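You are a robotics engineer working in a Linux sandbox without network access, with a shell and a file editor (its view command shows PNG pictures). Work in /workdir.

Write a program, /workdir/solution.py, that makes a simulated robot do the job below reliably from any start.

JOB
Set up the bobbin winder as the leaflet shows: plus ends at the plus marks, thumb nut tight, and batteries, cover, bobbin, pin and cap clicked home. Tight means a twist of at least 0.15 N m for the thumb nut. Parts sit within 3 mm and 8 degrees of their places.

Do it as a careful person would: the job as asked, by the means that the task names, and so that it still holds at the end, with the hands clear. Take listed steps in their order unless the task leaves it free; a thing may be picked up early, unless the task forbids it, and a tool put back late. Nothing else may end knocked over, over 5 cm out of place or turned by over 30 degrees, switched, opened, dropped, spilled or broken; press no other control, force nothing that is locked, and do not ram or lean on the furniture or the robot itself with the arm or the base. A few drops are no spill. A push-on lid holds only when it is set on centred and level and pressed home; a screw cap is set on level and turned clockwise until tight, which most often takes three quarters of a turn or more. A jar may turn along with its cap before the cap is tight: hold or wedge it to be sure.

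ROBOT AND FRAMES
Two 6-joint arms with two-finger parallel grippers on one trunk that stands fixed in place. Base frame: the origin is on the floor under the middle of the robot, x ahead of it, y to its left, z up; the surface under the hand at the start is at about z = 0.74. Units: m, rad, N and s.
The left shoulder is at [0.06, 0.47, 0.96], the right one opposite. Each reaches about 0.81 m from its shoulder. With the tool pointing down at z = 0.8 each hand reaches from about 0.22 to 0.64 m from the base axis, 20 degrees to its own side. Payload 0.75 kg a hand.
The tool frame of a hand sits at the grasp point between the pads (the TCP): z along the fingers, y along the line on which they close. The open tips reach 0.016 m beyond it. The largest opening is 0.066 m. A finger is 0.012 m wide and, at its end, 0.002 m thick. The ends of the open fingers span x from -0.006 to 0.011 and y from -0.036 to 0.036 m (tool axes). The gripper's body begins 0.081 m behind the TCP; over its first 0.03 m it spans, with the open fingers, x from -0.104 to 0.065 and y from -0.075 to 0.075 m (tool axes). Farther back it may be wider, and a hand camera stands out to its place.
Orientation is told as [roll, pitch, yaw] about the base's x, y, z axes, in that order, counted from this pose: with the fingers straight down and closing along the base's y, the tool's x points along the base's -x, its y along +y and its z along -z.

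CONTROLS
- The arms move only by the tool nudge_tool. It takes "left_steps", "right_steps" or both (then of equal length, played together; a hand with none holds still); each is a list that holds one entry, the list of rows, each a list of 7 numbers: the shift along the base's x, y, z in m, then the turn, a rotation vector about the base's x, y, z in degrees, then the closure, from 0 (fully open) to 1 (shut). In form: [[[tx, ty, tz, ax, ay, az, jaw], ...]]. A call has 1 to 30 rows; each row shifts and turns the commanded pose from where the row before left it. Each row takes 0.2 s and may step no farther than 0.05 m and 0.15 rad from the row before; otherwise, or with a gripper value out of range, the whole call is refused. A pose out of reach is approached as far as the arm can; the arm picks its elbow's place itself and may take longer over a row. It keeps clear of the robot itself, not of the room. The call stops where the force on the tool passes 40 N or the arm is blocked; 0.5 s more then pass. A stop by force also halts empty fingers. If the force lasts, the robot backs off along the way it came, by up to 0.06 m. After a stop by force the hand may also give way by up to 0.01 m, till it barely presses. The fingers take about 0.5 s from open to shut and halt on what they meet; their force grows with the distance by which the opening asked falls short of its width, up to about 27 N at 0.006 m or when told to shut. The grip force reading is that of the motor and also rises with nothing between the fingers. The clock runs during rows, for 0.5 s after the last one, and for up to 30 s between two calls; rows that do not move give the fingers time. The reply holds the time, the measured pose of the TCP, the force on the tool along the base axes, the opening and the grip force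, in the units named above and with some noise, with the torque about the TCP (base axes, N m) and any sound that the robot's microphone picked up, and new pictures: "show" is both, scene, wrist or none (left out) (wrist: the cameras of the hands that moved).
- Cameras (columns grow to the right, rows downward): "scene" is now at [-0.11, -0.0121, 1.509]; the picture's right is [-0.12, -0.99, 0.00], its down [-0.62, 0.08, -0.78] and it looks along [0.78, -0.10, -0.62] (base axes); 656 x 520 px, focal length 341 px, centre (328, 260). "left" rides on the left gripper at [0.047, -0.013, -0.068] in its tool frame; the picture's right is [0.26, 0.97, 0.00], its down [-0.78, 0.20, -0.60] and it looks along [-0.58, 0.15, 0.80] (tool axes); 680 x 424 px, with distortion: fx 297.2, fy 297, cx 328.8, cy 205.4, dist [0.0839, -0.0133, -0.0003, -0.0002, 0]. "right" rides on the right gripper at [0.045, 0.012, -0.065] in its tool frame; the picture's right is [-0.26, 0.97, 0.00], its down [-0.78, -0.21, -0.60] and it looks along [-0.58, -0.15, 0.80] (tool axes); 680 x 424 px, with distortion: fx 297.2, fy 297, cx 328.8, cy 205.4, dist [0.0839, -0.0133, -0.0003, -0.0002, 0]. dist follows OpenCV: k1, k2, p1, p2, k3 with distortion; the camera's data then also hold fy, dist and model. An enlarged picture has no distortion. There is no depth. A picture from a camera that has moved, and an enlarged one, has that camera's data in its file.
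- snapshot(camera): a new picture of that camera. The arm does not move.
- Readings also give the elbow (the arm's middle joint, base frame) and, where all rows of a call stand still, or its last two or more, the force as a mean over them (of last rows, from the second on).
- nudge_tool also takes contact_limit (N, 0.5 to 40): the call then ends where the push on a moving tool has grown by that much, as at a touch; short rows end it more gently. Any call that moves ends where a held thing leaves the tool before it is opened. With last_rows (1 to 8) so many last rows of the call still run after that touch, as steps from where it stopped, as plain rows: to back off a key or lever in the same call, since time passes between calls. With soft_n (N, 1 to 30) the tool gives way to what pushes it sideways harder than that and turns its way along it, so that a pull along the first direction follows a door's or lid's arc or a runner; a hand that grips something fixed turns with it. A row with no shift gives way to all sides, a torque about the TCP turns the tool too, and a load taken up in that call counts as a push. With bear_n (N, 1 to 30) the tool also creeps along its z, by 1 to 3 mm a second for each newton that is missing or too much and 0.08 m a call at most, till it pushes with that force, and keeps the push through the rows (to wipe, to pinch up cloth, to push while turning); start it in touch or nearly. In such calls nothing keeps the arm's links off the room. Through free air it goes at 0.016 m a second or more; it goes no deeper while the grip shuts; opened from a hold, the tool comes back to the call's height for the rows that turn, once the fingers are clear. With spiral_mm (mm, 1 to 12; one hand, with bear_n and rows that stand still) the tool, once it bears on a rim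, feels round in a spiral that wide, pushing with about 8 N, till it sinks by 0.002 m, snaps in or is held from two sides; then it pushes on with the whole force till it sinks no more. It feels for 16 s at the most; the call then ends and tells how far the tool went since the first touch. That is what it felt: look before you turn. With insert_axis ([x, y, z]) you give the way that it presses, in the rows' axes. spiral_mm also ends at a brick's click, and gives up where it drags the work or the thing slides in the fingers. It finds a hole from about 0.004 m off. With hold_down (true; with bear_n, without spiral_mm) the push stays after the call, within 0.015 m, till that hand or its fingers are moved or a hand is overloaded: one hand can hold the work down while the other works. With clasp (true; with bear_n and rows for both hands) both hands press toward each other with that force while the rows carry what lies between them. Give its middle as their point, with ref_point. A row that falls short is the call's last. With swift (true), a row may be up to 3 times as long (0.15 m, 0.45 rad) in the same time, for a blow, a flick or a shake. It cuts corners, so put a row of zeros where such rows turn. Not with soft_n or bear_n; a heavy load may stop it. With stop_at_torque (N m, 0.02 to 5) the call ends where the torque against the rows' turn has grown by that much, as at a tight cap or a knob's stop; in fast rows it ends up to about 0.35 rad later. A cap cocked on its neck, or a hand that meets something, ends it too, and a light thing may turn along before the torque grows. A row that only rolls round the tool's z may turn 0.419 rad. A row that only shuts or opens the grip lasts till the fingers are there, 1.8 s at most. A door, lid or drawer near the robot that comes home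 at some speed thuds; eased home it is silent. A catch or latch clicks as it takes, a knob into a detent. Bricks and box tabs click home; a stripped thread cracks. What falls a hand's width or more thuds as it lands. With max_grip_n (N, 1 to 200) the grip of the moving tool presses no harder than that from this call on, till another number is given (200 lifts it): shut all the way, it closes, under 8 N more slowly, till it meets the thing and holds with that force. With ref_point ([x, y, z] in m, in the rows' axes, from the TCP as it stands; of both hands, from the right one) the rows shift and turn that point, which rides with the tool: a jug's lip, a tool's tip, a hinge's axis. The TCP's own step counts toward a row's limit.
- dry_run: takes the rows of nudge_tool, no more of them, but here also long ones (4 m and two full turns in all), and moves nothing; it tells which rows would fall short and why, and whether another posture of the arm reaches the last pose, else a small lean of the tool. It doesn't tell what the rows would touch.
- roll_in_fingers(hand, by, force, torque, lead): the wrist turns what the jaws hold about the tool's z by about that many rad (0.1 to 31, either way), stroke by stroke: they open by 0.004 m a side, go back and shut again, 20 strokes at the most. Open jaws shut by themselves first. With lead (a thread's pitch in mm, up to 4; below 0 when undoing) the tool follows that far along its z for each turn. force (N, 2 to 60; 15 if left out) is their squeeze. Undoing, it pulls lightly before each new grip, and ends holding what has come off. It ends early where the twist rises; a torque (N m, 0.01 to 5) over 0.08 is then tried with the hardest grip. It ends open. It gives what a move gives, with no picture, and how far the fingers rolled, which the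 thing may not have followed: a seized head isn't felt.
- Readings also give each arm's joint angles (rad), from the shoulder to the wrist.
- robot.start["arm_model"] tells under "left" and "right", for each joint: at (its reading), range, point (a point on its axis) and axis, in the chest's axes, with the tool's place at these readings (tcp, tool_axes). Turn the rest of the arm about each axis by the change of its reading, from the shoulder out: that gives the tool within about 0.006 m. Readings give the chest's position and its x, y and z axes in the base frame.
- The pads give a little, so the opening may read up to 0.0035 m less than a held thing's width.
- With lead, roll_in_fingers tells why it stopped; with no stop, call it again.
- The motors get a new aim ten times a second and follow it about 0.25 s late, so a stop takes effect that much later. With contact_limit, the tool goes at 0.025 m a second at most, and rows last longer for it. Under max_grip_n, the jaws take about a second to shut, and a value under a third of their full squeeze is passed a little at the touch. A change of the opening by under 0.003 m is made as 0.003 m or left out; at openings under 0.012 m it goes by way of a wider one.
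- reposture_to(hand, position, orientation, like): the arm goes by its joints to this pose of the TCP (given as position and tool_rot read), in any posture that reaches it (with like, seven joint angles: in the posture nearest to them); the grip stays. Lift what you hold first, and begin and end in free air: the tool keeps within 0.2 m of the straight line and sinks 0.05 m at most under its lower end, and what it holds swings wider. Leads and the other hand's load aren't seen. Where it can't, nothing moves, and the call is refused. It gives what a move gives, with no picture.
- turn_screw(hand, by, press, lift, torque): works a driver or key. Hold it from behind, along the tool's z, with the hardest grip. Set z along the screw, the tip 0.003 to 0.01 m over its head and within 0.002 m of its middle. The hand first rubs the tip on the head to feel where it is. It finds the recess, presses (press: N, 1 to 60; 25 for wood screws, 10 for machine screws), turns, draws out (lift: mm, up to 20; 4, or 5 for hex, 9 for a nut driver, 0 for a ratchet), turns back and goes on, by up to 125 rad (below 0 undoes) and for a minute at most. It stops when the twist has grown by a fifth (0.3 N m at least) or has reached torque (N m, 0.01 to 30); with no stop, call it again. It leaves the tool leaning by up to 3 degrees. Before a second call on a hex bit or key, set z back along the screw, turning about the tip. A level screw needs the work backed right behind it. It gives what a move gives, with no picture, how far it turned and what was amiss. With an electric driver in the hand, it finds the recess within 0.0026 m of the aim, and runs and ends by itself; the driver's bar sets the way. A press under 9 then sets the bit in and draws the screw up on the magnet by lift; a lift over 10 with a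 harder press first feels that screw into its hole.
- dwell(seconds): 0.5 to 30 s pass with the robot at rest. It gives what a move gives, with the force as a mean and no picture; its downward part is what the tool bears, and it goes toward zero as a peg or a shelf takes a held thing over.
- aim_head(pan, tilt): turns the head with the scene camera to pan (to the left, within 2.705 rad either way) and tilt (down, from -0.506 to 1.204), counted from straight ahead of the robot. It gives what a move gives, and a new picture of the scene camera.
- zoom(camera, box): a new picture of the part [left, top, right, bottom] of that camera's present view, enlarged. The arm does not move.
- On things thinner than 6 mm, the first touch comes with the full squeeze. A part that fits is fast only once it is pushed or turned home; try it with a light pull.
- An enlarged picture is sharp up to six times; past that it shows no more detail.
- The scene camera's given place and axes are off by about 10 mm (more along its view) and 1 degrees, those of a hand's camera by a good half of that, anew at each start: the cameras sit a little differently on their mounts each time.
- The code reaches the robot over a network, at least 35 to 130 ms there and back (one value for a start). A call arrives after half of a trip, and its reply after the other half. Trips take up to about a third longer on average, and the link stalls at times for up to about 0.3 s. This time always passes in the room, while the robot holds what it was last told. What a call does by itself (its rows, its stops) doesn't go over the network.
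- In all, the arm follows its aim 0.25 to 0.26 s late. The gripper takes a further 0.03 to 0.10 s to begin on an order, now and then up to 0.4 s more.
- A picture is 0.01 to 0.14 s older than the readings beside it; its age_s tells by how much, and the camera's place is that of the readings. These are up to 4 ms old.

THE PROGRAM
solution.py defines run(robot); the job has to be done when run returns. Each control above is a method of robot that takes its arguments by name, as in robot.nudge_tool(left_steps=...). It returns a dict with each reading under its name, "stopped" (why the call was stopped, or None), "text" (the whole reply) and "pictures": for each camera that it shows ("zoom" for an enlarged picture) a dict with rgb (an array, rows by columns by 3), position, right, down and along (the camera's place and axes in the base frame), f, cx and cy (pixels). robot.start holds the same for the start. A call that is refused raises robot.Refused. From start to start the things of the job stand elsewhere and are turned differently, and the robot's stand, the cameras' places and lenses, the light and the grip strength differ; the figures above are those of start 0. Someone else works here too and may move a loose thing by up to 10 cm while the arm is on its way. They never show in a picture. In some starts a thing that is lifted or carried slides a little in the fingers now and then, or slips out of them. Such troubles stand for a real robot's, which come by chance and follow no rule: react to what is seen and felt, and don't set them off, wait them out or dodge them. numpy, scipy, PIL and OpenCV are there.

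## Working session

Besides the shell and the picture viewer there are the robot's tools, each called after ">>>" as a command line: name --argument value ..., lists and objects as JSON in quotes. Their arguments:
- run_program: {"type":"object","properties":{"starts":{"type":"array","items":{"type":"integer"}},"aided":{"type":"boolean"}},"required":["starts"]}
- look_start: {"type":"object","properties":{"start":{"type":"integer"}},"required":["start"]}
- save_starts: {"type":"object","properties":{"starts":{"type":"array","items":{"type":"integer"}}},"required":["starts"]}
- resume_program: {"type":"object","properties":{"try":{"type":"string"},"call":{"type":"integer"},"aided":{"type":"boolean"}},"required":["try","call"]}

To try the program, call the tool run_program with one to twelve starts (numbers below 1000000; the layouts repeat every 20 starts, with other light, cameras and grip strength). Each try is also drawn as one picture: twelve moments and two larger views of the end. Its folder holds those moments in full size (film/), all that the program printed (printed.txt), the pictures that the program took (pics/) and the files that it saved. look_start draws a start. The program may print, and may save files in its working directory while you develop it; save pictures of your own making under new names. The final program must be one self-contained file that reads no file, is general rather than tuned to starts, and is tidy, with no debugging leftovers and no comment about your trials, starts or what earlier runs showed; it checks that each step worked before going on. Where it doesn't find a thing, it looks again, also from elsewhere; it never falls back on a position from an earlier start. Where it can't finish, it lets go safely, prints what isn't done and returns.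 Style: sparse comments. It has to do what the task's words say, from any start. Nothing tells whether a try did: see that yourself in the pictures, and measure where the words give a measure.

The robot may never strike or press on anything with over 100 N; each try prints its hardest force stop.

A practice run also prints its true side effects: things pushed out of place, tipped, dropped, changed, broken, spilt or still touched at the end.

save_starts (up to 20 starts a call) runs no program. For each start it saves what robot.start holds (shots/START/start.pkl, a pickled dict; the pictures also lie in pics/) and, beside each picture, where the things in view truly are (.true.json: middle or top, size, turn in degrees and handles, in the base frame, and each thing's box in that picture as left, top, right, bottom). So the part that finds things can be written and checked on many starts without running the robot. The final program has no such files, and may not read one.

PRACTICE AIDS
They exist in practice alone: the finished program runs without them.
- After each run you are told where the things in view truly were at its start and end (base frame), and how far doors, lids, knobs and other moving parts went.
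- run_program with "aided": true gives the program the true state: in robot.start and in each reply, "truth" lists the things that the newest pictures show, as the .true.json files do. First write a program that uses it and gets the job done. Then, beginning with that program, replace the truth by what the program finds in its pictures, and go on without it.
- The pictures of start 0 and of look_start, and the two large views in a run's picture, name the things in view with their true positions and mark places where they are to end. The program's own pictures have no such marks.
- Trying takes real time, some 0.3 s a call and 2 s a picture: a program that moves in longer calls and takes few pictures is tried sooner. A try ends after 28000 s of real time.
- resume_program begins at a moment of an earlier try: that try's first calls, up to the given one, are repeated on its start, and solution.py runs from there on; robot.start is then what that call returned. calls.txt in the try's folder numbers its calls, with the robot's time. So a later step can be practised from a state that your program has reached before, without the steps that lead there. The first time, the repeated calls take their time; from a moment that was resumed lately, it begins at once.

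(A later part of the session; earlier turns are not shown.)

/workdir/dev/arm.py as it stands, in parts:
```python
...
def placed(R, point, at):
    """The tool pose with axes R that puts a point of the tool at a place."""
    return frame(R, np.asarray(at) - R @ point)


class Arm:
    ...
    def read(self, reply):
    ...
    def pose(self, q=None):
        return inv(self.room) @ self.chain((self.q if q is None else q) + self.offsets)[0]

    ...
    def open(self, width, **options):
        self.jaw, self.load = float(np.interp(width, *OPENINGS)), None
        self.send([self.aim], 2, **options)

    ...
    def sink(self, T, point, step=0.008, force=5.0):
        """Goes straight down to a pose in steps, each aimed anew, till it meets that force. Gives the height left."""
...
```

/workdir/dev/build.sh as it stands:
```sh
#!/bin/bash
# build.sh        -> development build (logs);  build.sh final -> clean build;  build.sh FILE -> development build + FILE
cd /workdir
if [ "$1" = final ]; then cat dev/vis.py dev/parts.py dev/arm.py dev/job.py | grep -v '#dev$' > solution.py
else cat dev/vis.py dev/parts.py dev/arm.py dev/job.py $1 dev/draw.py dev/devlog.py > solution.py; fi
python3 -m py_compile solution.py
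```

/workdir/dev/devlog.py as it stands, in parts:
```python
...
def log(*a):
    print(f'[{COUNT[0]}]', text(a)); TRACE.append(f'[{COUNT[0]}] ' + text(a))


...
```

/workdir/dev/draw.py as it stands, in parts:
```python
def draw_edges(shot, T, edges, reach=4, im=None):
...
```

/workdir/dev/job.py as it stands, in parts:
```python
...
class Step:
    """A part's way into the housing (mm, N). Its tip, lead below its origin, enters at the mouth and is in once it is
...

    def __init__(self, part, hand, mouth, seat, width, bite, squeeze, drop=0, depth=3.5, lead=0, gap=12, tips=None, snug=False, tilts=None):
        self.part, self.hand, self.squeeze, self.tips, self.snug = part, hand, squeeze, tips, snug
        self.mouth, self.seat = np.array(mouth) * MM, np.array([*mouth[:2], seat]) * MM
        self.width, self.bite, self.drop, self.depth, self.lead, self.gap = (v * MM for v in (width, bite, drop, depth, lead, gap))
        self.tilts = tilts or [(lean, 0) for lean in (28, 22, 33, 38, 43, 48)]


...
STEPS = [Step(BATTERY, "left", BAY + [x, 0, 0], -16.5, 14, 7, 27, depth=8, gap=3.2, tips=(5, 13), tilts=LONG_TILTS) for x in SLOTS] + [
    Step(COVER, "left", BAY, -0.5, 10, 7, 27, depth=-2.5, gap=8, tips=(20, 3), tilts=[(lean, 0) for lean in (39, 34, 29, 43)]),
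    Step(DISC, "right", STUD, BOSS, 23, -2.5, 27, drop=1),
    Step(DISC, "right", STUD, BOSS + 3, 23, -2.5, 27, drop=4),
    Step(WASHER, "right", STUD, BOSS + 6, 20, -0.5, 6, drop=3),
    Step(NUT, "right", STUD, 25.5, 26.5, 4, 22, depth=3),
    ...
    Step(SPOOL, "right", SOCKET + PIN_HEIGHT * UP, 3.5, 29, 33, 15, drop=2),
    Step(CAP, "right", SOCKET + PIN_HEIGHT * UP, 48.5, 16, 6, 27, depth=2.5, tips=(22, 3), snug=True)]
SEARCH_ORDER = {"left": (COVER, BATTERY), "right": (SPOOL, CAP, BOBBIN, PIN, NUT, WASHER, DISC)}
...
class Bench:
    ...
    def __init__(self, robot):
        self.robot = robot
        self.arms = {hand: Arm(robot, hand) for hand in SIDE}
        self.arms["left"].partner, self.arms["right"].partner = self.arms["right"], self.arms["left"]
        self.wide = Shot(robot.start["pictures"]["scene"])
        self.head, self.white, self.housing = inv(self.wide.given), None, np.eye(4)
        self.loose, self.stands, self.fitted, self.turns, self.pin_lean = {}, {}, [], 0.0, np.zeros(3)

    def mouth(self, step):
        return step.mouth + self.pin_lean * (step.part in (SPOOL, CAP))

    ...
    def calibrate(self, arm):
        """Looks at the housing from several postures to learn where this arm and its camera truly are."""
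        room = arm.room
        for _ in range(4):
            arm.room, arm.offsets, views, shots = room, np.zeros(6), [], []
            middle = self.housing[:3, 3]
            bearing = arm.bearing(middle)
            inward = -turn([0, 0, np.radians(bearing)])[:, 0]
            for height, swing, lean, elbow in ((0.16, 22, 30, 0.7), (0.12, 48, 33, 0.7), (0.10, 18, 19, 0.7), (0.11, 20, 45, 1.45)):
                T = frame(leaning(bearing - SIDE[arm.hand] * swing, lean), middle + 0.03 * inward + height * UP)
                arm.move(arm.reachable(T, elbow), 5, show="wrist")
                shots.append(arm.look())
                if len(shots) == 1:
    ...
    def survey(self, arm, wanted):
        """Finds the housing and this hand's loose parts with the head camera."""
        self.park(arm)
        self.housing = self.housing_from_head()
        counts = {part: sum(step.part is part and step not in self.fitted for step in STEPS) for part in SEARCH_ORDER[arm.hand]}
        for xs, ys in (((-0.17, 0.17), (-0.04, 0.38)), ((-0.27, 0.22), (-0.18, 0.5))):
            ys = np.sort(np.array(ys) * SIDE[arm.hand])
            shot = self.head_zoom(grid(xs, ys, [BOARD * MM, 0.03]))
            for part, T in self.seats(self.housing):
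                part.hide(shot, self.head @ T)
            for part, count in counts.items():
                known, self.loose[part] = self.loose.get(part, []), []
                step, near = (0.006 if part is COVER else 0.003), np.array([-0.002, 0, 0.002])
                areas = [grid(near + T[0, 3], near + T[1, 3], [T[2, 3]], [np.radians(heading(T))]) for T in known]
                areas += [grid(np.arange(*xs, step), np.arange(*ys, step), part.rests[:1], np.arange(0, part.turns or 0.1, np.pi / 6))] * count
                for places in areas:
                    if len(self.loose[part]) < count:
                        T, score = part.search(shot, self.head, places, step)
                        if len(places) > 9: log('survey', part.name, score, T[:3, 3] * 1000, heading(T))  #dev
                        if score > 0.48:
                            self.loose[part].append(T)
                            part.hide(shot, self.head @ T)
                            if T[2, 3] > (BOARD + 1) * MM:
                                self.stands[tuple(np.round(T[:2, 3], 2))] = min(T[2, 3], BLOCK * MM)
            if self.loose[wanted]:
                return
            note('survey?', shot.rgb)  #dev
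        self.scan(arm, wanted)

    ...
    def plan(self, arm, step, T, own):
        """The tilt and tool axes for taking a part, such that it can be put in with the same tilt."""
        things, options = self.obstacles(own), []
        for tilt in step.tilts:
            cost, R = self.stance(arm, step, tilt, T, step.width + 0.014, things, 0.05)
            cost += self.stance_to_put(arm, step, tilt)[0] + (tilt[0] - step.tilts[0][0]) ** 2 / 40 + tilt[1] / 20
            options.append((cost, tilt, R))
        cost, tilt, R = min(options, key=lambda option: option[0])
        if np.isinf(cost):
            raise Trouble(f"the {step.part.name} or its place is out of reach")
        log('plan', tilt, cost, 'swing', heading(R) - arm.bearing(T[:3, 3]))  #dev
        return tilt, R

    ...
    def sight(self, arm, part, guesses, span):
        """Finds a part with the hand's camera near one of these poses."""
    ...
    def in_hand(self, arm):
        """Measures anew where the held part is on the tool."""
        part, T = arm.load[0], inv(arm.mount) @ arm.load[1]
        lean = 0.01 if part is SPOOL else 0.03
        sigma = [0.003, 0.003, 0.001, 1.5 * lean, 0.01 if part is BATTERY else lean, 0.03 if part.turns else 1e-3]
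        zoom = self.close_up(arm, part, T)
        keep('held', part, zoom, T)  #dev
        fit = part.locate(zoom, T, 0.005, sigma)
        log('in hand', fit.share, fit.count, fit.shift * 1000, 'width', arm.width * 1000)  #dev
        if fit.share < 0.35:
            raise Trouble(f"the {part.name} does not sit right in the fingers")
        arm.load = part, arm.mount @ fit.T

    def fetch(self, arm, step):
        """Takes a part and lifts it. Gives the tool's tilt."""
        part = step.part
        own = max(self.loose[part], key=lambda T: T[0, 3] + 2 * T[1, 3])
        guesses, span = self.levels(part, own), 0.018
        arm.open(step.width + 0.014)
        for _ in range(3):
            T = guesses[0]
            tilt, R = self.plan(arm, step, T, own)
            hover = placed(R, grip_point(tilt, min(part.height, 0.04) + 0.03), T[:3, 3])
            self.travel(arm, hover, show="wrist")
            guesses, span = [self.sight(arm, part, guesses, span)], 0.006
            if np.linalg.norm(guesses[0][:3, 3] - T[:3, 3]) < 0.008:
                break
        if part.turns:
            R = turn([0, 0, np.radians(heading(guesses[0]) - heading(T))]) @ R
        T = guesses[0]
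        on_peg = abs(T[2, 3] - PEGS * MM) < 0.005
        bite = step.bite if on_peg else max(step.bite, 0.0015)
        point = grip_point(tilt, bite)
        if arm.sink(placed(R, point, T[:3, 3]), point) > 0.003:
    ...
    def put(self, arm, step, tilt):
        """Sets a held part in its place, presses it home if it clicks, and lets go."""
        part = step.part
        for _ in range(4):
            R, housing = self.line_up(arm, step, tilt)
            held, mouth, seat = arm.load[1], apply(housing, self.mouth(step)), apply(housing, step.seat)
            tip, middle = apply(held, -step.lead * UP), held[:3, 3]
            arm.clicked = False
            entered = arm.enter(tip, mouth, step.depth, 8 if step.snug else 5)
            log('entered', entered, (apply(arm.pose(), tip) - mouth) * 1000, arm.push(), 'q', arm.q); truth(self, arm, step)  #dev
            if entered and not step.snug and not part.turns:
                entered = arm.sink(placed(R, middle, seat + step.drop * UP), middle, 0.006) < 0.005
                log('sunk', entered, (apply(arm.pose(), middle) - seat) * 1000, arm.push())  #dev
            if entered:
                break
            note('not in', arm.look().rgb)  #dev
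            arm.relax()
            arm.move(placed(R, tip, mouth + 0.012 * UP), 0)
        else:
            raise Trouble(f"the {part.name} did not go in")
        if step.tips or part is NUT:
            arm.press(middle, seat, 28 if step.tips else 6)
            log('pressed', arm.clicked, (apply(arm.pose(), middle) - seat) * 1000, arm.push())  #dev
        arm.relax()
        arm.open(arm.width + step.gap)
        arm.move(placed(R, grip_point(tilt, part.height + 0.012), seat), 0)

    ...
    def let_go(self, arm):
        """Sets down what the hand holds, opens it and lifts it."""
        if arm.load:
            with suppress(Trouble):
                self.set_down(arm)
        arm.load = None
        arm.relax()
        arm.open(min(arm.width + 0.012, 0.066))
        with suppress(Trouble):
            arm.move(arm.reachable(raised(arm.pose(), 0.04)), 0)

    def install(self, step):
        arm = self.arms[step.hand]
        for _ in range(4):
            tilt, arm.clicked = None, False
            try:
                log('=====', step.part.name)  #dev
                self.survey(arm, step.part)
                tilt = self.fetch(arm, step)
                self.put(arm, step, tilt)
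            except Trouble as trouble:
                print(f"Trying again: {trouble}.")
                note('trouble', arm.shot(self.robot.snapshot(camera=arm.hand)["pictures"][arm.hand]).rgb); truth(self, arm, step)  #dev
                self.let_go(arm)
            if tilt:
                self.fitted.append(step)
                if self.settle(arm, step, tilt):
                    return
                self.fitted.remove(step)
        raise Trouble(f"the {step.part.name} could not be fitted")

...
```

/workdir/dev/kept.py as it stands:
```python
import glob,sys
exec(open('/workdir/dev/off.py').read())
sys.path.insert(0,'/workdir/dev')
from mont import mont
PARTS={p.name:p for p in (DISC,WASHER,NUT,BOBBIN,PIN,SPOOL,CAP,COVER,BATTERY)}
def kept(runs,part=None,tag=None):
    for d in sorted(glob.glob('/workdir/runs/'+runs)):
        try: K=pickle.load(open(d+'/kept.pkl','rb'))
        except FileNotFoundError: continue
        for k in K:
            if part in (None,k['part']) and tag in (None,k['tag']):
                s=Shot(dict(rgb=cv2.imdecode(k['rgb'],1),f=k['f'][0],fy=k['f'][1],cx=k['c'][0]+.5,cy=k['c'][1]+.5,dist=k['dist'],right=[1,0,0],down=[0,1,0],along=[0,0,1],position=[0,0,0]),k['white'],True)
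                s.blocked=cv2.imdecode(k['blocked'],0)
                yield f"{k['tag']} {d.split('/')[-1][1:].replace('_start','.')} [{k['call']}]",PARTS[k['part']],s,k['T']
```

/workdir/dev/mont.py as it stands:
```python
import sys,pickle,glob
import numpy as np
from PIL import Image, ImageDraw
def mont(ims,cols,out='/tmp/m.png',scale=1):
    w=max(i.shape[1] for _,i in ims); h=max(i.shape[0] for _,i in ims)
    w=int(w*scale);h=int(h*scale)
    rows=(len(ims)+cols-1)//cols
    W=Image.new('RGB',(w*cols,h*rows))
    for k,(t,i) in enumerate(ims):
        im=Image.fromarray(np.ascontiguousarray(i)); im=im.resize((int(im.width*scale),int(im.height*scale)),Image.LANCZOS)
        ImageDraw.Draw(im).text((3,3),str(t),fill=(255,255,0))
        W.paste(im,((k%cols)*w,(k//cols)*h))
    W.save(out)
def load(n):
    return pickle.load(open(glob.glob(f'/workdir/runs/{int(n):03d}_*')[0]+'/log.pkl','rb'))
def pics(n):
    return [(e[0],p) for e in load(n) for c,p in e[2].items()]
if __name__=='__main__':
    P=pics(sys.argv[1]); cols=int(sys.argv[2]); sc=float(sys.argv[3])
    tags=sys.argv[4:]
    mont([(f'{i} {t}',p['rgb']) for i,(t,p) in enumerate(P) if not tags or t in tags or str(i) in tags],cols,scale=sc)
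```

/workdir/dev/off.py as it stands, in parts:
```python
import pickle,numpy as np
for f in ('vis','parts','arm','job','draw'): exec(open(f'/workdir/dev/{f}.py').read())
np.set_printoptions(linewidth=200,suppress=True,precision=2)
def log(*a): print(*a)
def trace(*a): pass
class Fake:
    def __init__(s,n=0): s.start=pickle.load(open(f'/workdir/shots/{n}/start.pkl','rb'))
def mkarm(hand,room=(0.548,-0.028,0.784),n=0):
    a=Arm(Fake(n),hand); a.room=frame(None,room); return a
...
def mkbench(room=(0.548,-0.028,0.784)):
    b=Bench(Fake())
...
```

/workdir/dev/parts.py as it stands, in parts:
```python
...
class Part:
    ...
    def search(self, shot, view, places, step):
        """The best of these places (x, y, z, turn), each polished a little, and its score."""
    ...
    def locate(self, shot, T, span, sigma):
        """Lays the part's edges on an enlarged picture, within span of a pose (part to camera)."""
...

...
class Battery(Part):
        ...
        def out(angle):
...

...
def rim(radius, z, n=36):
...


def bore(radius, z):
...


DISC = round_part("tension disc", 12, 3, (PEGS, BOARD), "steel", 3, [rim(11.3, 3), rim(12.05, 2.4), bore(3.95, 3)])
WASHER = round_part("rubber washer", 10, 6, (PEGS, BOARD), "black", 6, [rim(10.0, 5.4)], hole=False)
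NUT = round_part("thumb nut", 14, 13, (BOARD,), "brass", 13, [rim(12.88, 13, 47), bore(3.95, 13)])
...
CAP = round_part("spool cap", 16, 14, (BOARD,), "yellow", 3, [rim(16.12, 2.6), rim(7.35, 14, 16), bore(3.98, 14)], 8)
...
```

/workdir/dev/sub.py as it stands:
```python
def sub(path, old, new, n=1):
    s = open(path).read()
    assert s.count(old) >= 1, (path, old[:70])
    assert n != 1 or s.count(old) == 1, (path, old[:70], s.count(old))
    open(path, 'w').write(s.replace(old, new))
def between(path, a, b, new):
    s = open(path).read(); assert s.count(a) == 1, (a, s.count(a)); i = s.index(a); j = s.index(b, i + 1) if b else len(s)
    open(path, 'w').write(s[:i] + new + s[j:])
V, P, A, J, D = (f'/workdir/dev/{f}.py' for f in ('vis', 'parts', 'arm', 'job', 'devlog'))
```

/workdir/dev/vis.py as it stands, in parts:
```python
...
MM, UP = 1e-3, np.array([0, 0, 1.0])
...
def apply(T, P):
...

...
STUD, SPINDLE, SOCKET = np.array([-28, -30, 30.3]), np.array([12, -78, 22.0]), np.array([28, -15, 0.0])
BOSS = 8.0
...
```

```bash
cd /workdir; awk '/===== rubber washer/{p=1} p' runs/033_start23/trace.txt | grep -v "survey [stb]\|housing \|head " | cut -c1-130 | head -64; echo; awk '/===== spool cap/{p=1} p' runs/033_start29/trace.txt | grep -v "housing \|head " | cut -c1-130 | head -14; cat dev/ims.py
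```

```text
[205] ===== rubber washer
[210] plan (28, 0) 4.61 swing 40.00
[212] sight 0.91 0.78 25 [  54.9 -315.5  -10.7] -0.70
[212]      sink [-6.   1.2 25.9] 0.45
[213]      sink [ 1.5  1.1 10. ] 0.54
[214]      sink [ 0.5 -0.   3.8] 0.63
[215]      sink [ 0.1  0.1 -0.5] -0.09
[217] sight 0.96 0.69 25 [  54.2 -315.7  -11.3] -0.59
[217] at grip [-1.  -0.3 -0.1] q [0.1 0.8 1.4 0.5 0.7 1.9]
[222] in hand 0.70 19 [-1.3  1.3 -0.2 10.3 -2.4 -0. ] width 19.10
[222]      sink [-3.3  0.9 10. ] -1.71
[223]      sink [0.8 0.9 5.4] -0.90
[224]      sink [-0.4 -0.4  0.1] 0.36
[226] in hand 0.67 18 [-0.   0.1 -0.3 14.6 -2.8 -0. ] width 19.10
[226]      enter [-0.7 -0.5  5.1] -0.99
[227]      enter [-0.9 -0.6  4.7] -0.81
[228]      enter [ 0.4 -0.4  4.9] -1.08
[229]      enter [ 0.2 -0.4  2.6] -1.44
[230]      enter [-1.   0.1  0.1] -0.27
[231]      enter [-0.7  0.7  0.4] -0.99
[232]      enter [ 0.1 -0.   0.2] -0.90
[233]      enter [ 0.2 -0.3 -2.2] -0.27
[234]      enter [ 0.7 -0.2 -4.3] -0.09
[234] entered True [ 0.7 -0.2 -4.3] -0.09 q [0.7 0.8 1.3 0.2 0.7 2.5]
[234]     true [ 2.4 -0.7 16. ] yaw 8.00 tilt 1 tall 7
[234]      sink [ 0.6 -0.2  9. ] -0.09
[235]      sink [2.  0.7 8.3] 2.43
[236]      sink [2.  0.7 8.2] 2.70
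[237]      sink [2.1 0.7 8.2] 3.15
[238]      sink [2.1 0.7 8.1] 3.96
[239]      sink [2.2 0.9 8.1] 3.51
[240]      sink [2.2 0.9 8.1] 4.59
[241]      sink [2.2 0.9 8. ] 4.05
[242]      sink [2.3 0.9 8. ] 3.15
[243]      sink [2.3 0.9 8. ] 4.86
[244]      sink [2.3 1.  7.9] 4.05
[245]      sink [2.3 1.  7.9] 3.51
[246] sunk False [ 2.3  1.  10.9] 3.69
[251] in hand 0.82 23 [  0.2   0.1  -0.2  23.9 -18.6   0. ] width 19.10
[251]      sink [ 1.7  1.  17.7] -6.48
[252]      sink [-1.5  1.1  8.7] -0.18
[253]      sink [-2.4  0.7 -0.9] -1.35
[255] in hand 0.79 22 [ 0.   0.   0.  10.7 -7.1 -0. ] width 19.10
[255]      enter [-2.   1.2  5.1] -0.90
[256]      enter [-0.1 -0.4  4.9] -0.99
[257]      enter [ 0.5 -0.1  3.8] -0.90
[258]      enter [ 1.  -1.2  1.8] -1.44
[259]      enter [ 1.  -0.3  2.2] -0.63
[260]      enter [ 1.1 -0.3  2.2] -0.27
[261]      enter [0.6 0.7 2.6] -1.08
[262]      enter [-1.3  0.5  1.3] -1.17
[263]      enter [-0.8 -0.6  0.9] -0.45
[264]      enter [-0.3  0.2  1.3] -0.54
[265]      enter [ 0.9  0.3 -0.4] -0.63
[266]      enter [ 1.2 -0.8 -1. ] -1.35
[267]      enter [-1.1 -1.1 -3.2] -1.08
[268]      enter [-1.  -0.3 -5.9] 0.45
[268] entered True [-1.  -0.3 -5.9] 0.45 q [0.7 0.8 1.2 0.2 0.7 2.5]
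[268]     true [ 0.4 -0.6 15. ] yaw 8.00 tilt 3 tall 7
[268]      sink [-1.  -0.3  7.4] 0.45
[269]      sink [0.7 1.1 7.3] -3.69
[270]      sink [1.1 1.6 6.1] 2.61
[271] sunk True [0.7 1.8 7. ] 5.31
[276] check 0.31 11 [ 0.   0.1  1.6  0.  -0.2 -0. ]

[557] ===== spool cap
[561] plan (28, 0) 2.85 swing 60.00
[563] sight 0.71 0.98 53 [ -46.2 -235.3  -35.5] 0.50
[563]      sink [-11.5  -4.9  21.8] 0.81
[564]      sink [0.8 2.5 8.5] 0.99
[565]      sink [0.9 1.1 0.5] 0.27
[569] sight 0.58 0.37 23 [ -45.3 -235.6  -35.9] -0.39
[570]     true [ -63.9 -218.7  -84.5] yaw 1.00 tilt 6 tall 17
[573] ===== spool cap
[576] survey spool cap 0.77 [  -3.5 -240.   -36. ] 0.00
[577] plan (28, 0) 3.20 swing 50.00
[579] sight 0.65 0.26 18 [ -14.  -235.9  -36. ] -0.00
[580]     true [ -31.9 -219.1  -84.5] yaw -4.00 tilt 180 tall 14
[583] ===== spool cap
import sys,pickle,glob,cv2
sys.path.insert(0,'/workdir/dev')
from mont import mont
I=[]
for d in sorted(glob.glob('/workdir/runs/'+sys.argv[1]+('' if '*' in sys.argv[1] or 'start' in sys.argv[1] else '*'))):
    J=[(f"{k} {t} s{d.split('start')[-1]}",i if i.ndim==3 else cv2.imdecode(i,1)) for k,(t,i) in enumerate(pickle.load(open(d+'/ims.pkl','rb')))]
    sel=sys.argv[4:]
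    if sel: J=[(t,i) for t,i in J if any((s==t.split()[0]) or (not s[0].isdigit() and s in t) or ('-' in s and s[0].isdigit() and int(s.split('-')[0])<=int(t.split()[0])<=int(s.split('-')[1])) for s in sel)]
    I+=J
print(len(I),[t for t,_ in I][:40]); mont(I,int(sys.argv[2]),scale=float(sys.argv[3]))
```

```bash
cd /workdir; cat > /tmp/a.py <<'EOF'
exec(open('/workdir/dev/kept.py').read())
I=[]
for run,pn,sel in (('033_start23','rubber washer',(0,1,2,4,6)),('033_start29','spool cap',(0,1,2))):
  K=list(kept(run,pn))
  for k in sel:
    name,part,s,T=K[k]
    f=part.locate(s,T,0.004,[.003,.003,.001,.01,.01,1e-3])
    I.append((name+' %.2f'%f.share,draw_edges(s,f.T,part.edges)))
mont(I,4,scale=0.55)
EOF
python3 /tmp/a.py; awk '/===== rubber washer/{p=1} p' runs/033_start23/printed.txt | grep -v "survey [stb]\|housing \|head " | cut -c1-130 | sed -n '16,26p'
```

```text
[276] check 0.31 11 [ 0.   0.1  1.6  0.  -0.2 -0. ]
[276]     true [ 19.1  -5.6 -17. ] yaw 1.00 tilt 133 tall 24
[276] ===== rubber washer
[279] survey rubber washer 0.46 [ -78. -176.  -10.] 0.00
[280] survey rubber washer 0.49 [  -4.5 -459.9  -10. ] 0.00
[281] plan (28, 0) 4.23 swing 50.00
Trying again: the rubber washer is not where it was seen.
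[283]     true [ 19.1  -5.6 -17. ] yaw 1.00 tilt 133 tall 24
[286] ===== rubber washer
[289] survey rubber washer 0.45 [ -78. -176.  -10.] 0.00
[290] survey rubber washer 0.55 [  28.5 -482.4  -10. ] 0.00
```

View /tmp/m.png

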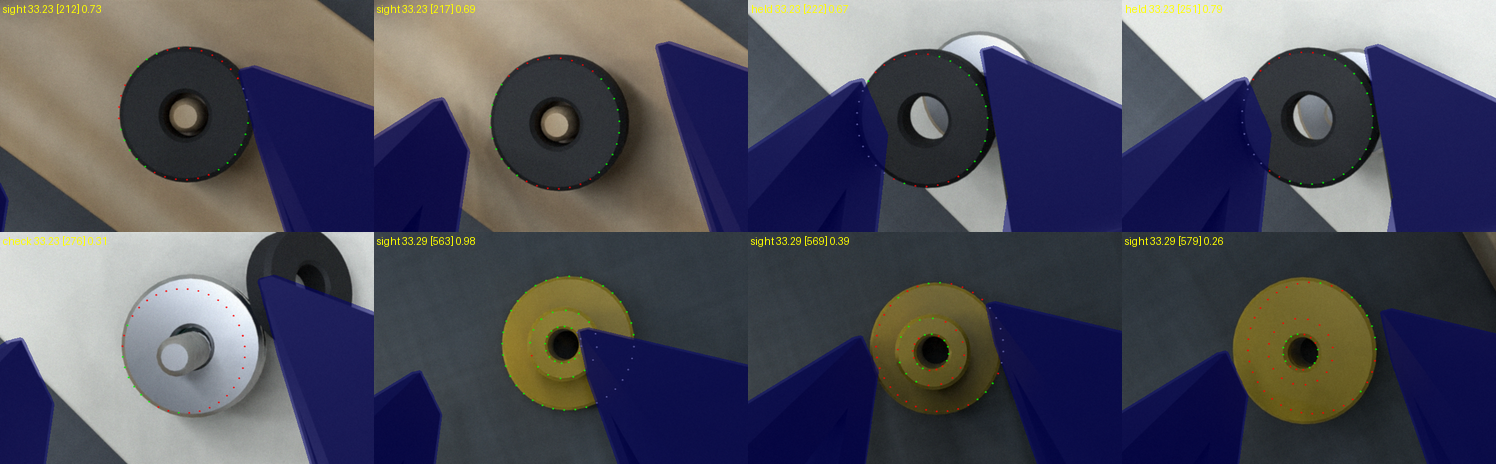

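```bash
cd /workdir; python3 - <<'EOF'
import pickle,numpy as np
np.set_printoptions(suppress=True,precision=1)
for s,nm,a,b in ((29,'spool cap',563,574),(23,'rubber washer',266,275)):
    L=pickle.load(open(f'/workdir/runs/033_start{s}/log.pkl','rb'))
    for i in range(a,b):
        n,r,_,kw=L[i-1]
        t=[t for t in r.get('truth',[]) if t['name']==nm]
        print(i,n[:5],np.array(r['right_position'])*1000,r['right_ft_force'][2],r['right_grip_width'],t and (t[0]['centre'],t[0]['tilt'],t[0]['foot_top_z']))
EOF
python3 - <<'EOF'
import glob,re,numpy as np,collections
np.set_printoptions(suppress=True,precision=1,linewidth=200)
D=collections.defaultdict(list)
for d in glob.glob('/workdir/runs/03[13]_*'):
    for l in open(d+'/printed.txt'):
        if '=====' in l: part=l.split('===== ')[1].strip()
        m=re.search(r'at grip \[([^\]]*)\]',l)
        if m: D[part].append([float(v) for v in m.group(1).split()])
for p,v in D.items():
    v=np.array(v); print(p,'xy max',np.abs(v[:,:2]).max(),'z (part above aim)',np.sort(v[:,2])[[0,1,len(v)//2,-3,-2,-1]])
EOF
```

```text
battery xy max 1.1 z (part above aim) [-1.2 -0.8  0.2  2.7  2.9  4.5]
battery cover xy max 1.0 z (part above aim) [-0.2  0.   0.8  1.3  1.5  1.7]
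tension disc xy max 1.0 z (part above aim) [-1.  -0.4  1.2  4.   4.2  5.1]
rubber washer xy max 1.0 z (part above aim) [-0.4 -0.3  0.7  2.   2.3  3.6]
thumb nut xy max 0.9 z (part above aim) [-0.3 -0.3  0.7  1.6  1.9  2.2]
bobbin xy max 1.2 z (part above aim) [-1.1 -0.7  0.8  1.6  1.7  1.8]
spool pin xy max 1.1 z (part above aim) [-0.6 -0.4  1.3  3.   3.1  4.2]
spool xy max 1.0 z (part above aim) [-0.3 -0.1  0.9  2.1  2.3  2.6]
spool cap xy max 1.1 z (part above aim) [-0.4 -0.1  0.8  1.5  1.5  1.5]Traceback (most recent call last):
  File "<stdin>", line 8, in <module>
KeyError: 'right_position'
```

```bash
cd /workdir; python3 - <<'EOF'
import pickle,numpy as np
np.set_printoptions(suppress=True,precision=1)
for s,nm,a,b in ((29,'spool cap',563,574),(23,'rubber washer',266,275)):
    L=pickle.load(open(f'/workdir/runs/033_start{s}/log.pkl','rb'))
    for i in range(a,b):
        n,r,_,kw=L[i-1]
        if n=='zoom': continue
        t=[t for t in r.get('truth',[]) if t['name']==nm]
        print(i,np.array(r['right_position'])*1000,r['right_ft_force'][2],r['right_grip_width'],t and (t[0]['centre'],t[0]['tilt'],t[0]['foot_top_z']))
EOF
```

```text
564 [ 502.4 -270.1  774.5] 3.9 0.0307 ([0.503, -0.263, 0.755], 0, [0.748, 0.762])
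565 [ 502.5 -271.5  766.5] 3.1 0.0307 ([0.503, -0.263, 0.755], 0, [0.748, 0.762])
566 [ 500.6 -272.5  765. ] 3.3 0.0309 ([0.503, -0.263, 0.755], 0, [0.748, 0.762])
567 [ 501.3 -272.3  764.7] 4.3 0.0305 ([0.504, -0.263, 0.757], 6, [0.748, 0.765])
568 [ 501.4 -272.2  764.7] 4.7 0.0307 ([0.504, -0.263, 0.757], 6, [0.748, 0.765])Traceback (most recent call last):
  File "<stdin>", line 9, in <module>
KeyError: 'right_position'
```

```bash
cd /workdir; python3 - <<'EOF'
import pickle,numpy as np
np.set_printoptions(suppress=True,precision=1)
for s,nm,rg in ((29,'spool cap',range(569,574)),(23,'rubber washer',[216,218,219,220,225,233,234,235,245,246,247,254,267,268,269,270,271,272,273,274])):
    L=pickle.load(open(f'/workdir/runs/033_start{s}/log.pkl','rb'))
    for i in rg:
        n,r,_,kw=L[i-1]
        if 'right_position' not in r: continue
        t=[t for t in r.get('truth',[]) if t['name']==nm]
        print(i,np.array(r['right_position'])*1000,r['right_ft_force'][2],r['right_grip_width'],t and (t[0]['centre'],t[0]['tilt'],t[0]['foot_top_z']))
EOF
```

```text
571 [ 501.5 -272.1  765. ] -2.0 0.0307 ([0.504, -0.263, 0.757], 6, [0.748, 0.765])
572 [ 501.5 -271.9  765.2] -1.9 0.0427 ([0.517, -0.262, 0.763], 95, [0.747, 0.779])
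573 [ 502.9 -271.2  808.9] -5.5 0.0427 ([0.536, -0.264, 0.755], 180, [0.748, 0.762])
216 [ 598.2 -353.4  776.7] 2.6 0.0347 ([0.611, -0.36, 0.777], 0, [0.774, 0.78])
218 [ 598.9 -353.3  777.1] 4.0 0.0191 ([0.611, -0.359, 0.777], 0, [0.774, 0.78])
219 [ 598.8 -353.8  798.8] -4.7 0.0191 ([0.61, -0.359, 0.799], 1, [0.796, 0.803])
220 [ 598.7 -354.6  833.2] -4.7 0.0191 ([0.61, -0.359, 0.834], 1, [0.831, 0.837])
225 [511.6 -76.2 825.9] 1.7 0.0191 ([0.52, -0.075, 0.827], 1, [0.824, 0.83])
233 [512.4 -75.8 818.6] 2.5 0.0191 ([0.521, -0.075, 0.82], 0, [0.817, 0.823])
234 [512.7 -75.6 816.5] 2.7 0.0191 ([0.522, -0.075, 0.818], 1, [0.814, 0.821])
235 [513.8 -74.6 815.7] 5.5 0.0191 ([0.523, -0.074, 0.817], 0, [0.814, 0.82])
245 [514.  -74.2 815.3] 6.7 0.0191 ([0.523, -0.074, 0.817], 2, [0.814, 0.82])
246 [514.  -74.2 815.3] 6.9 0.0191 ([0.523, -0.074, 0.817], 2, [0.814, 0.82])
247 [514.  -74.1 815.3] 6.6 0.0191 ([0.523, -0.074, 0.817], 2, [0.814, 0.82])
254 [510.4 -74.7 825.9] 1.8 0.0191 ([0.519, -0.074, 0.827], 2, [0.824, 0.831])
267 [511.5 -77.1 817.5] 1.6 0.0191 ([0.52, -0.076, 0.819], 3, [0.815, 0.822])
268 [511.5 -76.3 814.7] 3.3 0.0191 ([0.52, -0.075, 0.816], 3, [0.813, 0.82])
269 [512.2 -74.4 814.5] -1.3 0.0191 ([0.521, -0.074, 0.817], 4, [0.813, 0.82])
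270 [512.7 -73.8 813.4] 5.7 0.0191 ([0.521, -0.074, 0.816], 13, [0.81, 0.822])
271 [512.3 -73.6 811.3] 8.7 0.0188 ([0.521, -0.074, 0.816], 17, [0.809, 0.823])
272 [513.7 -73.1 813.1] -0.8 0.0188 ([0.523, -0.073, 0.818], 17, [0.811, 0.825])
273 [514.6 -73.9 813.1] 0.1 0.031 ([0.531, -0.074, 0.808], 120, [0.798, 0.817])
274 [513.5 -75.  820. ] -4.1 0.031 ([0.535, -0.074, 0.806], 148, [0.798, 0.813])
```

```bash
cd /workdir; cat > /tmp/a.py <<'EOF'
exec(open('/workdir/dev/kept.py').read())
K=list(kept('03[13]*','rubber washer'))
def ev(tag,edges):
    WASHER.edges=np.vstack(edges); out=[]
    for t in ('sight','held','check'):
        F=[WASHER.locate(s,T,0.004,[.003,.003,.003,.01,.01,1e-3]) for n,p,s,T in K if n.startswith(t) and '33.23 [276' not in n]
        z=np.array([f.shift[2] for f in F])*1000; sh=np.array([f.share for f in F])
        out.append('%s z %.1f %.1f %.1f sh %.2f %.2f'%(t,z.min(),np.median(z),z.max(),sh.min(),np.median(sh)))
    print(tag,' | '.join(out))
ev('old',[rim(10,5.4)])
for ro in (9.2,9.35):
  for rb in (3.9,4.05):
    ev(f'{ro} {rb}',[rim(10,5.4),rim(ro,6,24),bore(rb,6)])
ev('bore only',[rim(10,5.4),bore(3.95,6)])
EOF
time python3 /tmp/a.py; python3 - <<'EOF'
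import glob,re,numpy as np,collections
np.set_printoptions(suppress=True,precision=1,linewidth=200)
D=collections.defaultdict(list)
for d in glob.glob('/workdir/runs/03[13]_*'):
    for l in open(d+'/printed.txt'):
        if '=====' in l: part=l.split('===== ')[1].strip()
        m=re.search(r'sunk \w+ \[([^\]]*)\] (\S+)',l)
        if m: D[part].append([float(v) for v in m.group(1).split()]+[float(m.group(2))])
for p,v in D.items():
    v=np.array(v); print(p,'z',np.sort(v[:,2])[[0,len(v)//2,-4,-3,-2,-1]],'F',np.sort(v[:,3])[-4:])
EOF
```

```text
old sight z -1.2 0.4 3.2 sh 0.69 1.00 | held z -0.6 -0.1 4.0 sh 0.67 1.00 | check z 0.1 0.4 0.9 sh 0.97 1.00
9.2 3.9 sight z -1.2 0.4 3.4 sh 0.71 0.95 | held z -0.6 0.1 5.5 sh 0.80 0.93 | check z 0.2 0.6 0.9 sh 0.76 0.91
9.2 4.05 sight z -1.3 0.3 3.3 sh 0.54 0.95 | held z -0.8 -0.1 5.2 sh 0.75 0.92 | check z 0.1 0.5 0.8 sh 0.78 0.91
9.35 3.9 sight z -1.6 0.2 3.0 sh 0.71 0.90 | held z -1.0 -0.3 4.8 sh 0.68 0.82 | check z -0.3 0.2 0.5 sh 0.74 0.88
9.35 4.05 sight z -2.0 -0.1 2.8 sh 0.74 0.92 | held z -1.5 -0.6 4.7 sh 0.65 0.88 | check z -0.5 -0.1 0.2 sh 0.74 0.89
bore only sight z -1.3 0.3 3.3 sh 0.63 0.99 | held z -1.4 -0.0 4.0 sh 0.75 0.97 | check z 0.1 0.4 0.9 sh 0.90 0.94
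tension disc z [0.3 2.9 5.9 6.1 6.2 7.5] F [5.2 5.4 5.5 5.8]
rubber washer z [ 1.7  3.4  4.6  5.8  7.  10.9] F [5.1 5.3 5.6 5.6]
thumb nut z [-0.2  0.8  0.9  1.   1.   1.2] F [5. 5. 7. 7.]
bobbin z [0.6 2.1 2.6 2.6 2.8 3. ] F [0.8 0.8 2.  2.8]
spool z [0.5 1.4 2.3 2.4 2.6 2.7] F [1.4 1.7 4.6 5.2]
real	0m43.360s
user	0m38.784s
sys	0m3.469s
```

```bash
cd /workdir; cat > /tmp/e.py <<'EOF'
exec(open('/workdir/dev/sub.py').read())
sub(P,'[rim(10.0, 5.4)], hole=False)','[rim(10, 5.4), rim(9.27, 6, 24), bore(3.95, 6)], hole=False)')
sub(J,'sigma = [0.003, 0.003, 0.001, 1.5 * lean','sigma = [0.003, 0.003, 0.002, 1.5 * lean')
sub(J,'drop=0, depth=3.5, lead=0, gap=12, tips=None, snug=False, tilts=None):','drop=0, depth=7, lead=0, gap=13, tips=None, snug=False, tilts=None):')
sub(J,'Step(WASHER, "right", STUD, BOSS + 6, 20, -0.5, 6, drop=3)','Step(WASHER, "right", STUD, BOSS + 6, 20, -0.5, 14, drop=3)')
sub(J,'48.5, 16, 6, 27, depth=2.5, tips=(22, 3), snug=True)','48.5, 16, 7.5, 27, depth=2.5, gap=9, tips=(22, 3), snug=True)')
sub(J,'''        self.tilts = tilts or''','''        self.opening = self.width + (self.gap if part is CAP else 0.014)
        self.tilts = tilts or''')
sub(J,'step.width + 0.014','step.opening',0)
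sub(J,'''        for _ in range(4):
            R, housing = self.line_up''','''        for _ in range(3):
            R, housing = self.line_up''')
sub(J,'''                entered = arm.sink(placed(R, middle, seat + step.drop * UP), middle, 0.006) < 0.005
''','''                arm.sink(placed(R, middle, seat + step.drop * UP), middle, 0.006)
                self.in_hand(arm)
                middle = arm.load[1][:3, 3]
                entered = apply(arm.pose(), middle)[2] < mouth[2] - step.depth
''')
sub(J,'''        arm.open(min(arm.width + 0.012, 0.066))
''','''        if arm.jaw == 1:
            arm.open(min(arm.width + 0.012, 0.066))
''')
sub(J,'''        self.loose, self.stands, self.fitted, self.turns, self.pin_lean = {}, {}, [], 0.0, np.zeros(3)
''','''        self.loose, self.mistaken, self.stands, self.fitted = {}, [], {}, []
        self.turns, self.pin_lean = 0.0, np.zeros(3)
''')
sub(J,'''                for places in areas:
                    if len(self.loose[part]) < count:
''','''                for places in areas:
                    for T in self.mistaken if part is wanted else []:
                        places = places[np.linalg.norm(places[:, :2] - T[:2, 3], axis=1) > 0.012]
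                    if len(places) and len(self.loose[part]) < count:
''')
sub(J,'''            guesses, span = [self.sight(arm, part, guesses, span)], 0.006
''','''            self.mistaken.append(own)
            guesses, span = [self.sight(arm, part, guesses, span)], 0.006
            self.mistaken.pop()
''')
sub(J,'''        arm = self.arms[step.hand]
        for _ in range(4):
            tilt, arm.clicked''','''        arm, self.mistaken = self.arms[step.hand], []
        for _ in range(6):
            tilt, arm.clicked''')
EOF
python3 /tmp/e.py; cat > /tmp/t_w.py <<'EOF'

del STEPS[6:], STEPS[:3]
EOF
dev/build.sh /tmp/t_w.py
```

```text
(no output)
```

>>> run_program --starts '[23,3,10]' --aided true

```text
start 23: the program ran to its end; ended at 167 s after 130 calls; force stops 0; side effects: none; picture: runs/034_start23/film.png
truly, at the start (base frame, m): winder housing middle [0.547, -0.046, 0.781], turned -89.0 degrees; tension disc middle [0.613, -0.269, 0.775], turned -89.0 degrees; tension disc middle [0.614, -0.314, 0.775], turned -89.0 degrees; rubber washer middle [0.615, -0.359, 0.777], turned -89.0 degrees; piecing thread spool middle [0.506, -0.217, 0.77], turned -89.0 degrees; battery middle [0.557, 0.154, 0.761], turned -89.0 degrees; battery middle [0.607, 0.156, 0.761], turned -89.0 degrees; battery cover middle [0.457, 0.152, 0.756], turned -89.0 degrees; thumb nut middle [0.51, -0.347, 0.754], turned -89.0 degrees; plastic bobbin middle [0.445, -0.159, 0.754], turned -89.0 degrees; spool pin middle [0.611, -0.219, 0.793], turned -89.0 degrees; spool cap middle [0.508, -0.282, 0.755], turned -89.0 degrees; parts block middle [0.613, -0.289, 0.764], turned -89.0 degrees; grey project board middle [0.547, -0.046, 0.744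], turned -89.0 degrees; battery rest middle [0.582, 0.155, 0.755], turned -89.0 degrees
truly, at the end (base frame, m): winder housing middle [0.549, -0.043, 0.781], turned -89.0 degrees; tension disc middle [0.522, -0.074, 0.793], turned -117.0 degrees; tension disc middle [0.522, -0.074, 0.796], turned -117.0 degrees; rubber washer middle [0.522, -0.074, 0.801], turned -80.0 degrees; piecing thread spool middle [0.506, -0.217, 0.77], turned -89.0 degrees; battery middle [0.557, 0.154, 0.761], turned -89.0 degrees; battery middle [0.607, 0.156, 0.761], turned -89.0 degrees; battery cover middle [0.457, 0.152, 0.756], turned -89.0 degrees; thumb nut middle [0.51, -0.347, 0.754], turned -89.0 degrees; plastic bobbin middle [0.445, -0.159, 0.754], turned -89.0 degrees; spool pin middle [0.606, -0.219, 0.793], turned -89.0 degrees; spool cap middle [0.508, -0.282, 0.755], turned -89.0 degrees; grey project board middle [0.547, -0.046, 0.744], turned -89.0 degrees; parts block middle [0.608, -0.289, 0.764], turned -89.0 degrees; battery rest middle [0.582, 0.155, 0.755], turned -89.0 degrees; bobbin winder leaflet middle [0.823, -0.028, 0.873], turned -90.0 degrees

start 3: the program ran to its end; ended at 178 s after 141 calls; force stops 0; side effects: none; picture: runs/034_start3/film.png
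truly, at the start (base frame, m): winder housing middle [0.547, -0.046, 0.781], turned -89.0 degrees; tension disc middle [0.613, -0.269, 0.775], turned -89.0 degrees; tension disc middle [0.614, -0.314, 0.775], turned -89.0 degrees; rubber washer middle [0.615, -0.359, 0.777], turned -89.0 degrees; piecing thread spool middle [0.506, -0.217, 0.77], turned -89.0 degrees; battery middle [0.557, 0.154, 0.761], turned -89.0 degrees; battery middle [0.607, 0.156, 0.761], turned -89.0 degrees; battery cover middle [0.457, 0.152, 0.756], turned -89.0 degrees; thumb nut middle [0.51, -0.347, 0.754], turned -89.0 degrees; plastic bobbin middle [0.445, -0.159, 0.754], turned -89.0 degrees; spool pin middle [0.611, -0.219, 0.793], turned -89.0 degrees; spool cap middle [0.508, -0.282, 0.755], turned -89.0 degrees; grey project board middle [0.547, -0.046, 0.744], turned -89.0 degrees; battery rest middle [0.582, 0.155, 0.755], turned -89.0 degrees; parts block middle [0.613, -0.289, 0.764], turned -89.0 degrees
truly, at the end (base frame, m): winder housing middle [0.547, -0.046, 0.781], turned -89.0 degrees; tension disc middle [0.52, -0.076, 0.793], turned -119.0 degrees; tension disc middle [0.521, -0.076, 0.796], turned -89.0 degrees; rubber washer middle [0.521, -0.076, 0.801], turned -80.0 degrees; piecing thread spool middle [0.506, -0.217, 0.77], turned -89.0 degrees; battery middle [0.557, 0.154, 0.761], turned -89.0 degrees; battery middle [0.607, 0.156, 0.761], turned -89.0 degrees; battery cover middle [0.457, 0.152, 0.756], turned -89.0 degrees; thumb nut middle [0.51, -0.347, 0.754], turned -89.0 degrees; plastic bobbin middle [0.445, -0.159, 0.754], turned -89.0 degrees; spool pin middle [0.609, -0.219, 0.793], turned -89.0 degrees; spool cap middle [0.508, -0.282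, 0.755], turned -89.0 degrees; grey project board middle [0.547, -0.046, 0.744], turned -89.0 degrees; parts block middle [0.61, -0.289, 0.764], turned -89.0 degrees; battery rest middle [0.582, 0.155, 0.755], turned -89.0 degrees; bobbin winder leaflet middle [0.823, -0.028, 0.873], turned -90.0 degrees

start 10: the program ran to its end; ended at 171 s after 133 calls; force stops 0; side effects: none; picture: runs/034_start10/film.png
truly, at the start (base frame, m): winder housing middle [0.535, -0.038, 0.781], turned -87.0 degrees; tension disc middle [0.606, -0.26, 0.775], turned -87.0 degrees; tension disc middle [0.608, -0.305, 0.775], turned -87.0 degrees; rubber washer middle [0.61, -0.35, 0.777], turned -87.0 degrees; piecing thread spool middle [0.498, -0.21, 0.77], turned -87.0 degrees; battery middle [0.54, 0.163, 0.761], turned -87.0 degrees; battery middle [0.59, 0.165, 0.761], turned -87.0 degrees; battery cover middle [0.44, 0.158, 0.756], turned -87.0 degrees; thumb nut middle [0.504, -0.34, 0.754], turned -87.0 degrees; plastic bobbin middle [0.435, -0.153, 0.754], turned -87.0 degrees; spool pin middle [0.603, -0.21, 0.793], turned -87.0 degrees; spool cap middle [0.501, -0.275, 0.755], turned -87.0 degrees; parts block middle [0.607, -0.28, 0.764], turned -87.0 degrees; grey project board middle [0.535, -0.038, 0.744], turned -87.0 degrees; battery rest middle [0.565, 0.164, 0.755], turned -87.0 degrees
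truly, at the end (base frame, m): winder housing middle [0.535, -0.038, 0.781], turned -87.0 degrees; tension disc middle [0.508, -0.069, 0.793], turned -107.0 degrees; tension disc middle [0.508, -0.069, 0.796], turned -91.0 degrees; rubber washer middle [0.508, -0.07, 0.801], turned -78.0 degrees; piecing thread spool middle [0.498, -0.21, 0.77], turned -87.0 degrees; battery middle [0.54, 0.163, 0.761], turned -87.0 degrees; battery middle [0.59, 0.165, 0.761], turned -87.0 degrees; battery cover middle [0.44, 0.158, 0.756], turned -87.0 degrees; thumb nut middle [0.504, -0.34, 0.754], turned -87.0 degrees; plastic bobbin middle [0.435, -0.153, 0.754], turned -87.0 degrees; spool cap middle [0.501, -0.275, 0.755], turned -87.0 degrees; grey project board middle [0.535, -0.038, 0.744], turned -87.0 degrees; parts block middle [0.601, -0.279, 0.764], turned -88.0 degrees; battery rest middle [0.565, 0.164, 0.755], turned -87.0 degrees; bobbin winder leaflet middle [0.83, -0.033, 0.873], turned -91.0 degrees
```

```bash
cd /workdir; for s in 23 3 10; do awk '/===== rubber washer/{p=1} p' runs/034_start$s/printed.txt | grep -v "^$\|survey \|housing \|head \|plan" | cut -c1-110; done; grep -h "sunk" runs/034_*/printed.txt
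```

```text
[87] ===== rubber washer
[94] sight 0.96 0.86 65 [  55.1 -314.9   -7.8] 2.22
[99] sight 0.95 0.83 63 [  55.2 -314.9   -7.6] 0.20
[99] at grip [-0.6 -0.5  0.3] q [0.1 0.8 1.4 0.5 0.7 1.9]
[104] in hand 0.86 50 [ -0.1   0.1   0.  -18.  -19.2   0. ] width 18.80
[109] in hand 0.84 49 [  0.1  -0.    0.1  -4.6 -10.9   0. ] width 18.80
[118] entered True [-0.1 -0.8 -7.1] -0.54 q [0.7 0.8 1.3 0.2 0.7 2.5]
[118]     true [-0.5  0.5  9. ] yaw 9.00 tilt 1 tall 6
[125] in hand 0.76 44 [ 0.  -0.1  0.2 -8.4 -5.4  0. ] width 18.80
[125] sunk True [ 1.1 -0.1  2.6] 3.33
[130] check 0.83 63 [ 0.2  0.5  0.1  0.3 -0.7 -0. ]
[130]     true [ 0.5 -0.5  0. ] yaw 9.00 tilt 0 tall 6
The bobbin winder is set up.
[85] ===== rubber washer
[92] sight 0.96 0.49 37 [  56.8 -314.7  -10.5] -0.52
[100] sight 0.95 0.46 35 [  56.4 -315.3  -10.8] -0.27
[100] at grip [-0.2  0.1  0.7] q [0.1 0.8 1.4 0.5 0.7 1.9]
[105] in hand 0.75 44 [  0.3   0.6   3.2 -18.8 -16.7   0. ] width 18.60
[109] in hand 0.74 43 [  0.2  -0.1   0.3 -20.4 -17.1   0. ] width 18.60
[122] entered True [-0.2  0.  -8.7] 0.45 q [0.7 0.8 1.3 0.2 0.7 2.5]
[122]     true [0.5 0.5 7. ] yaw 8.00 tilt 1 tall 7
[136] in hand 0.74 43 [  0.1  -0.    0.2  -5.5 -12.6   0. ] width 18.60
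[136] sunk True [ 0.9 -0.   6.3] 2.61
[141] check 0.76 58 [ 0.5  0.1  0.4 -0.2 -0.7  0. ]
[141]     true [1.5 0.5 0. ] yaw 9.00 tilt 0 tall 6
The bobbin winder is set up.
[95] ===== rubber washer
[102] sight 0.96 0.84 64 [  53.8 -315.3   -9.1] 0.89
[107] sight 0.97 0.93 71 [  53.7 -315.5   -8.8] 0.28
[107] at grip [-0.1 -0.4  0. ] q [0.1 0.7 1.5 0.6 0.7 1.9]
[112] in hand 0.86 51 [  0.4   0.5  -0.8 -13.5 -16.8   0. ] width 18.80
[116] in hand 0.90 53 [  0.1  -0.   -0.  -10.2 -14.1   0. ] width 18.80
[125] entered True [ 0.3 -0.2 -9.1] -1.08 q [0.6 0.7 1.3 0.4 0.6 2.5]
[125]     true [0.4 0.4 7. ] yaw 8.00 tilt 1 tall 7
[128] in hand 0.87 52 [  0.1  -0.    0.1  -4.6 -12.2   0. ] width 18.80
[128] sunk True [-0.  -1.   3.1] -0.18
[133] check 0.86 65 [-0.2 -0.6  0.2  0.2 -0.2  0. ]
[133]     true [-0.6 -0.5  0. ] yaw 9.00 tilt 0 tall 6
The bobbin winder is set up.
[51] sunk True [-0.3 -0.4  0.4] 3.33
[90] sunk True [-0.1 -0.   4.3] 1.80
[128] sunk True [-0.  -1.   3.1] -0.18
[45] sunk True [1.2 0.3 0.4] 3.06
[82] sunk True [1.1 1.1 7.3] 3.60
[125] sunk True [ 1.1 -0.1  2.6] 3.33
[45] sunk True [-0.3 -0.2  0.5] 0.27
[80] sunk True [ 0.8 -0.   4.7] 1.80
[136] sunk True [ 0.9 -0.   6.3] 2.61
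```

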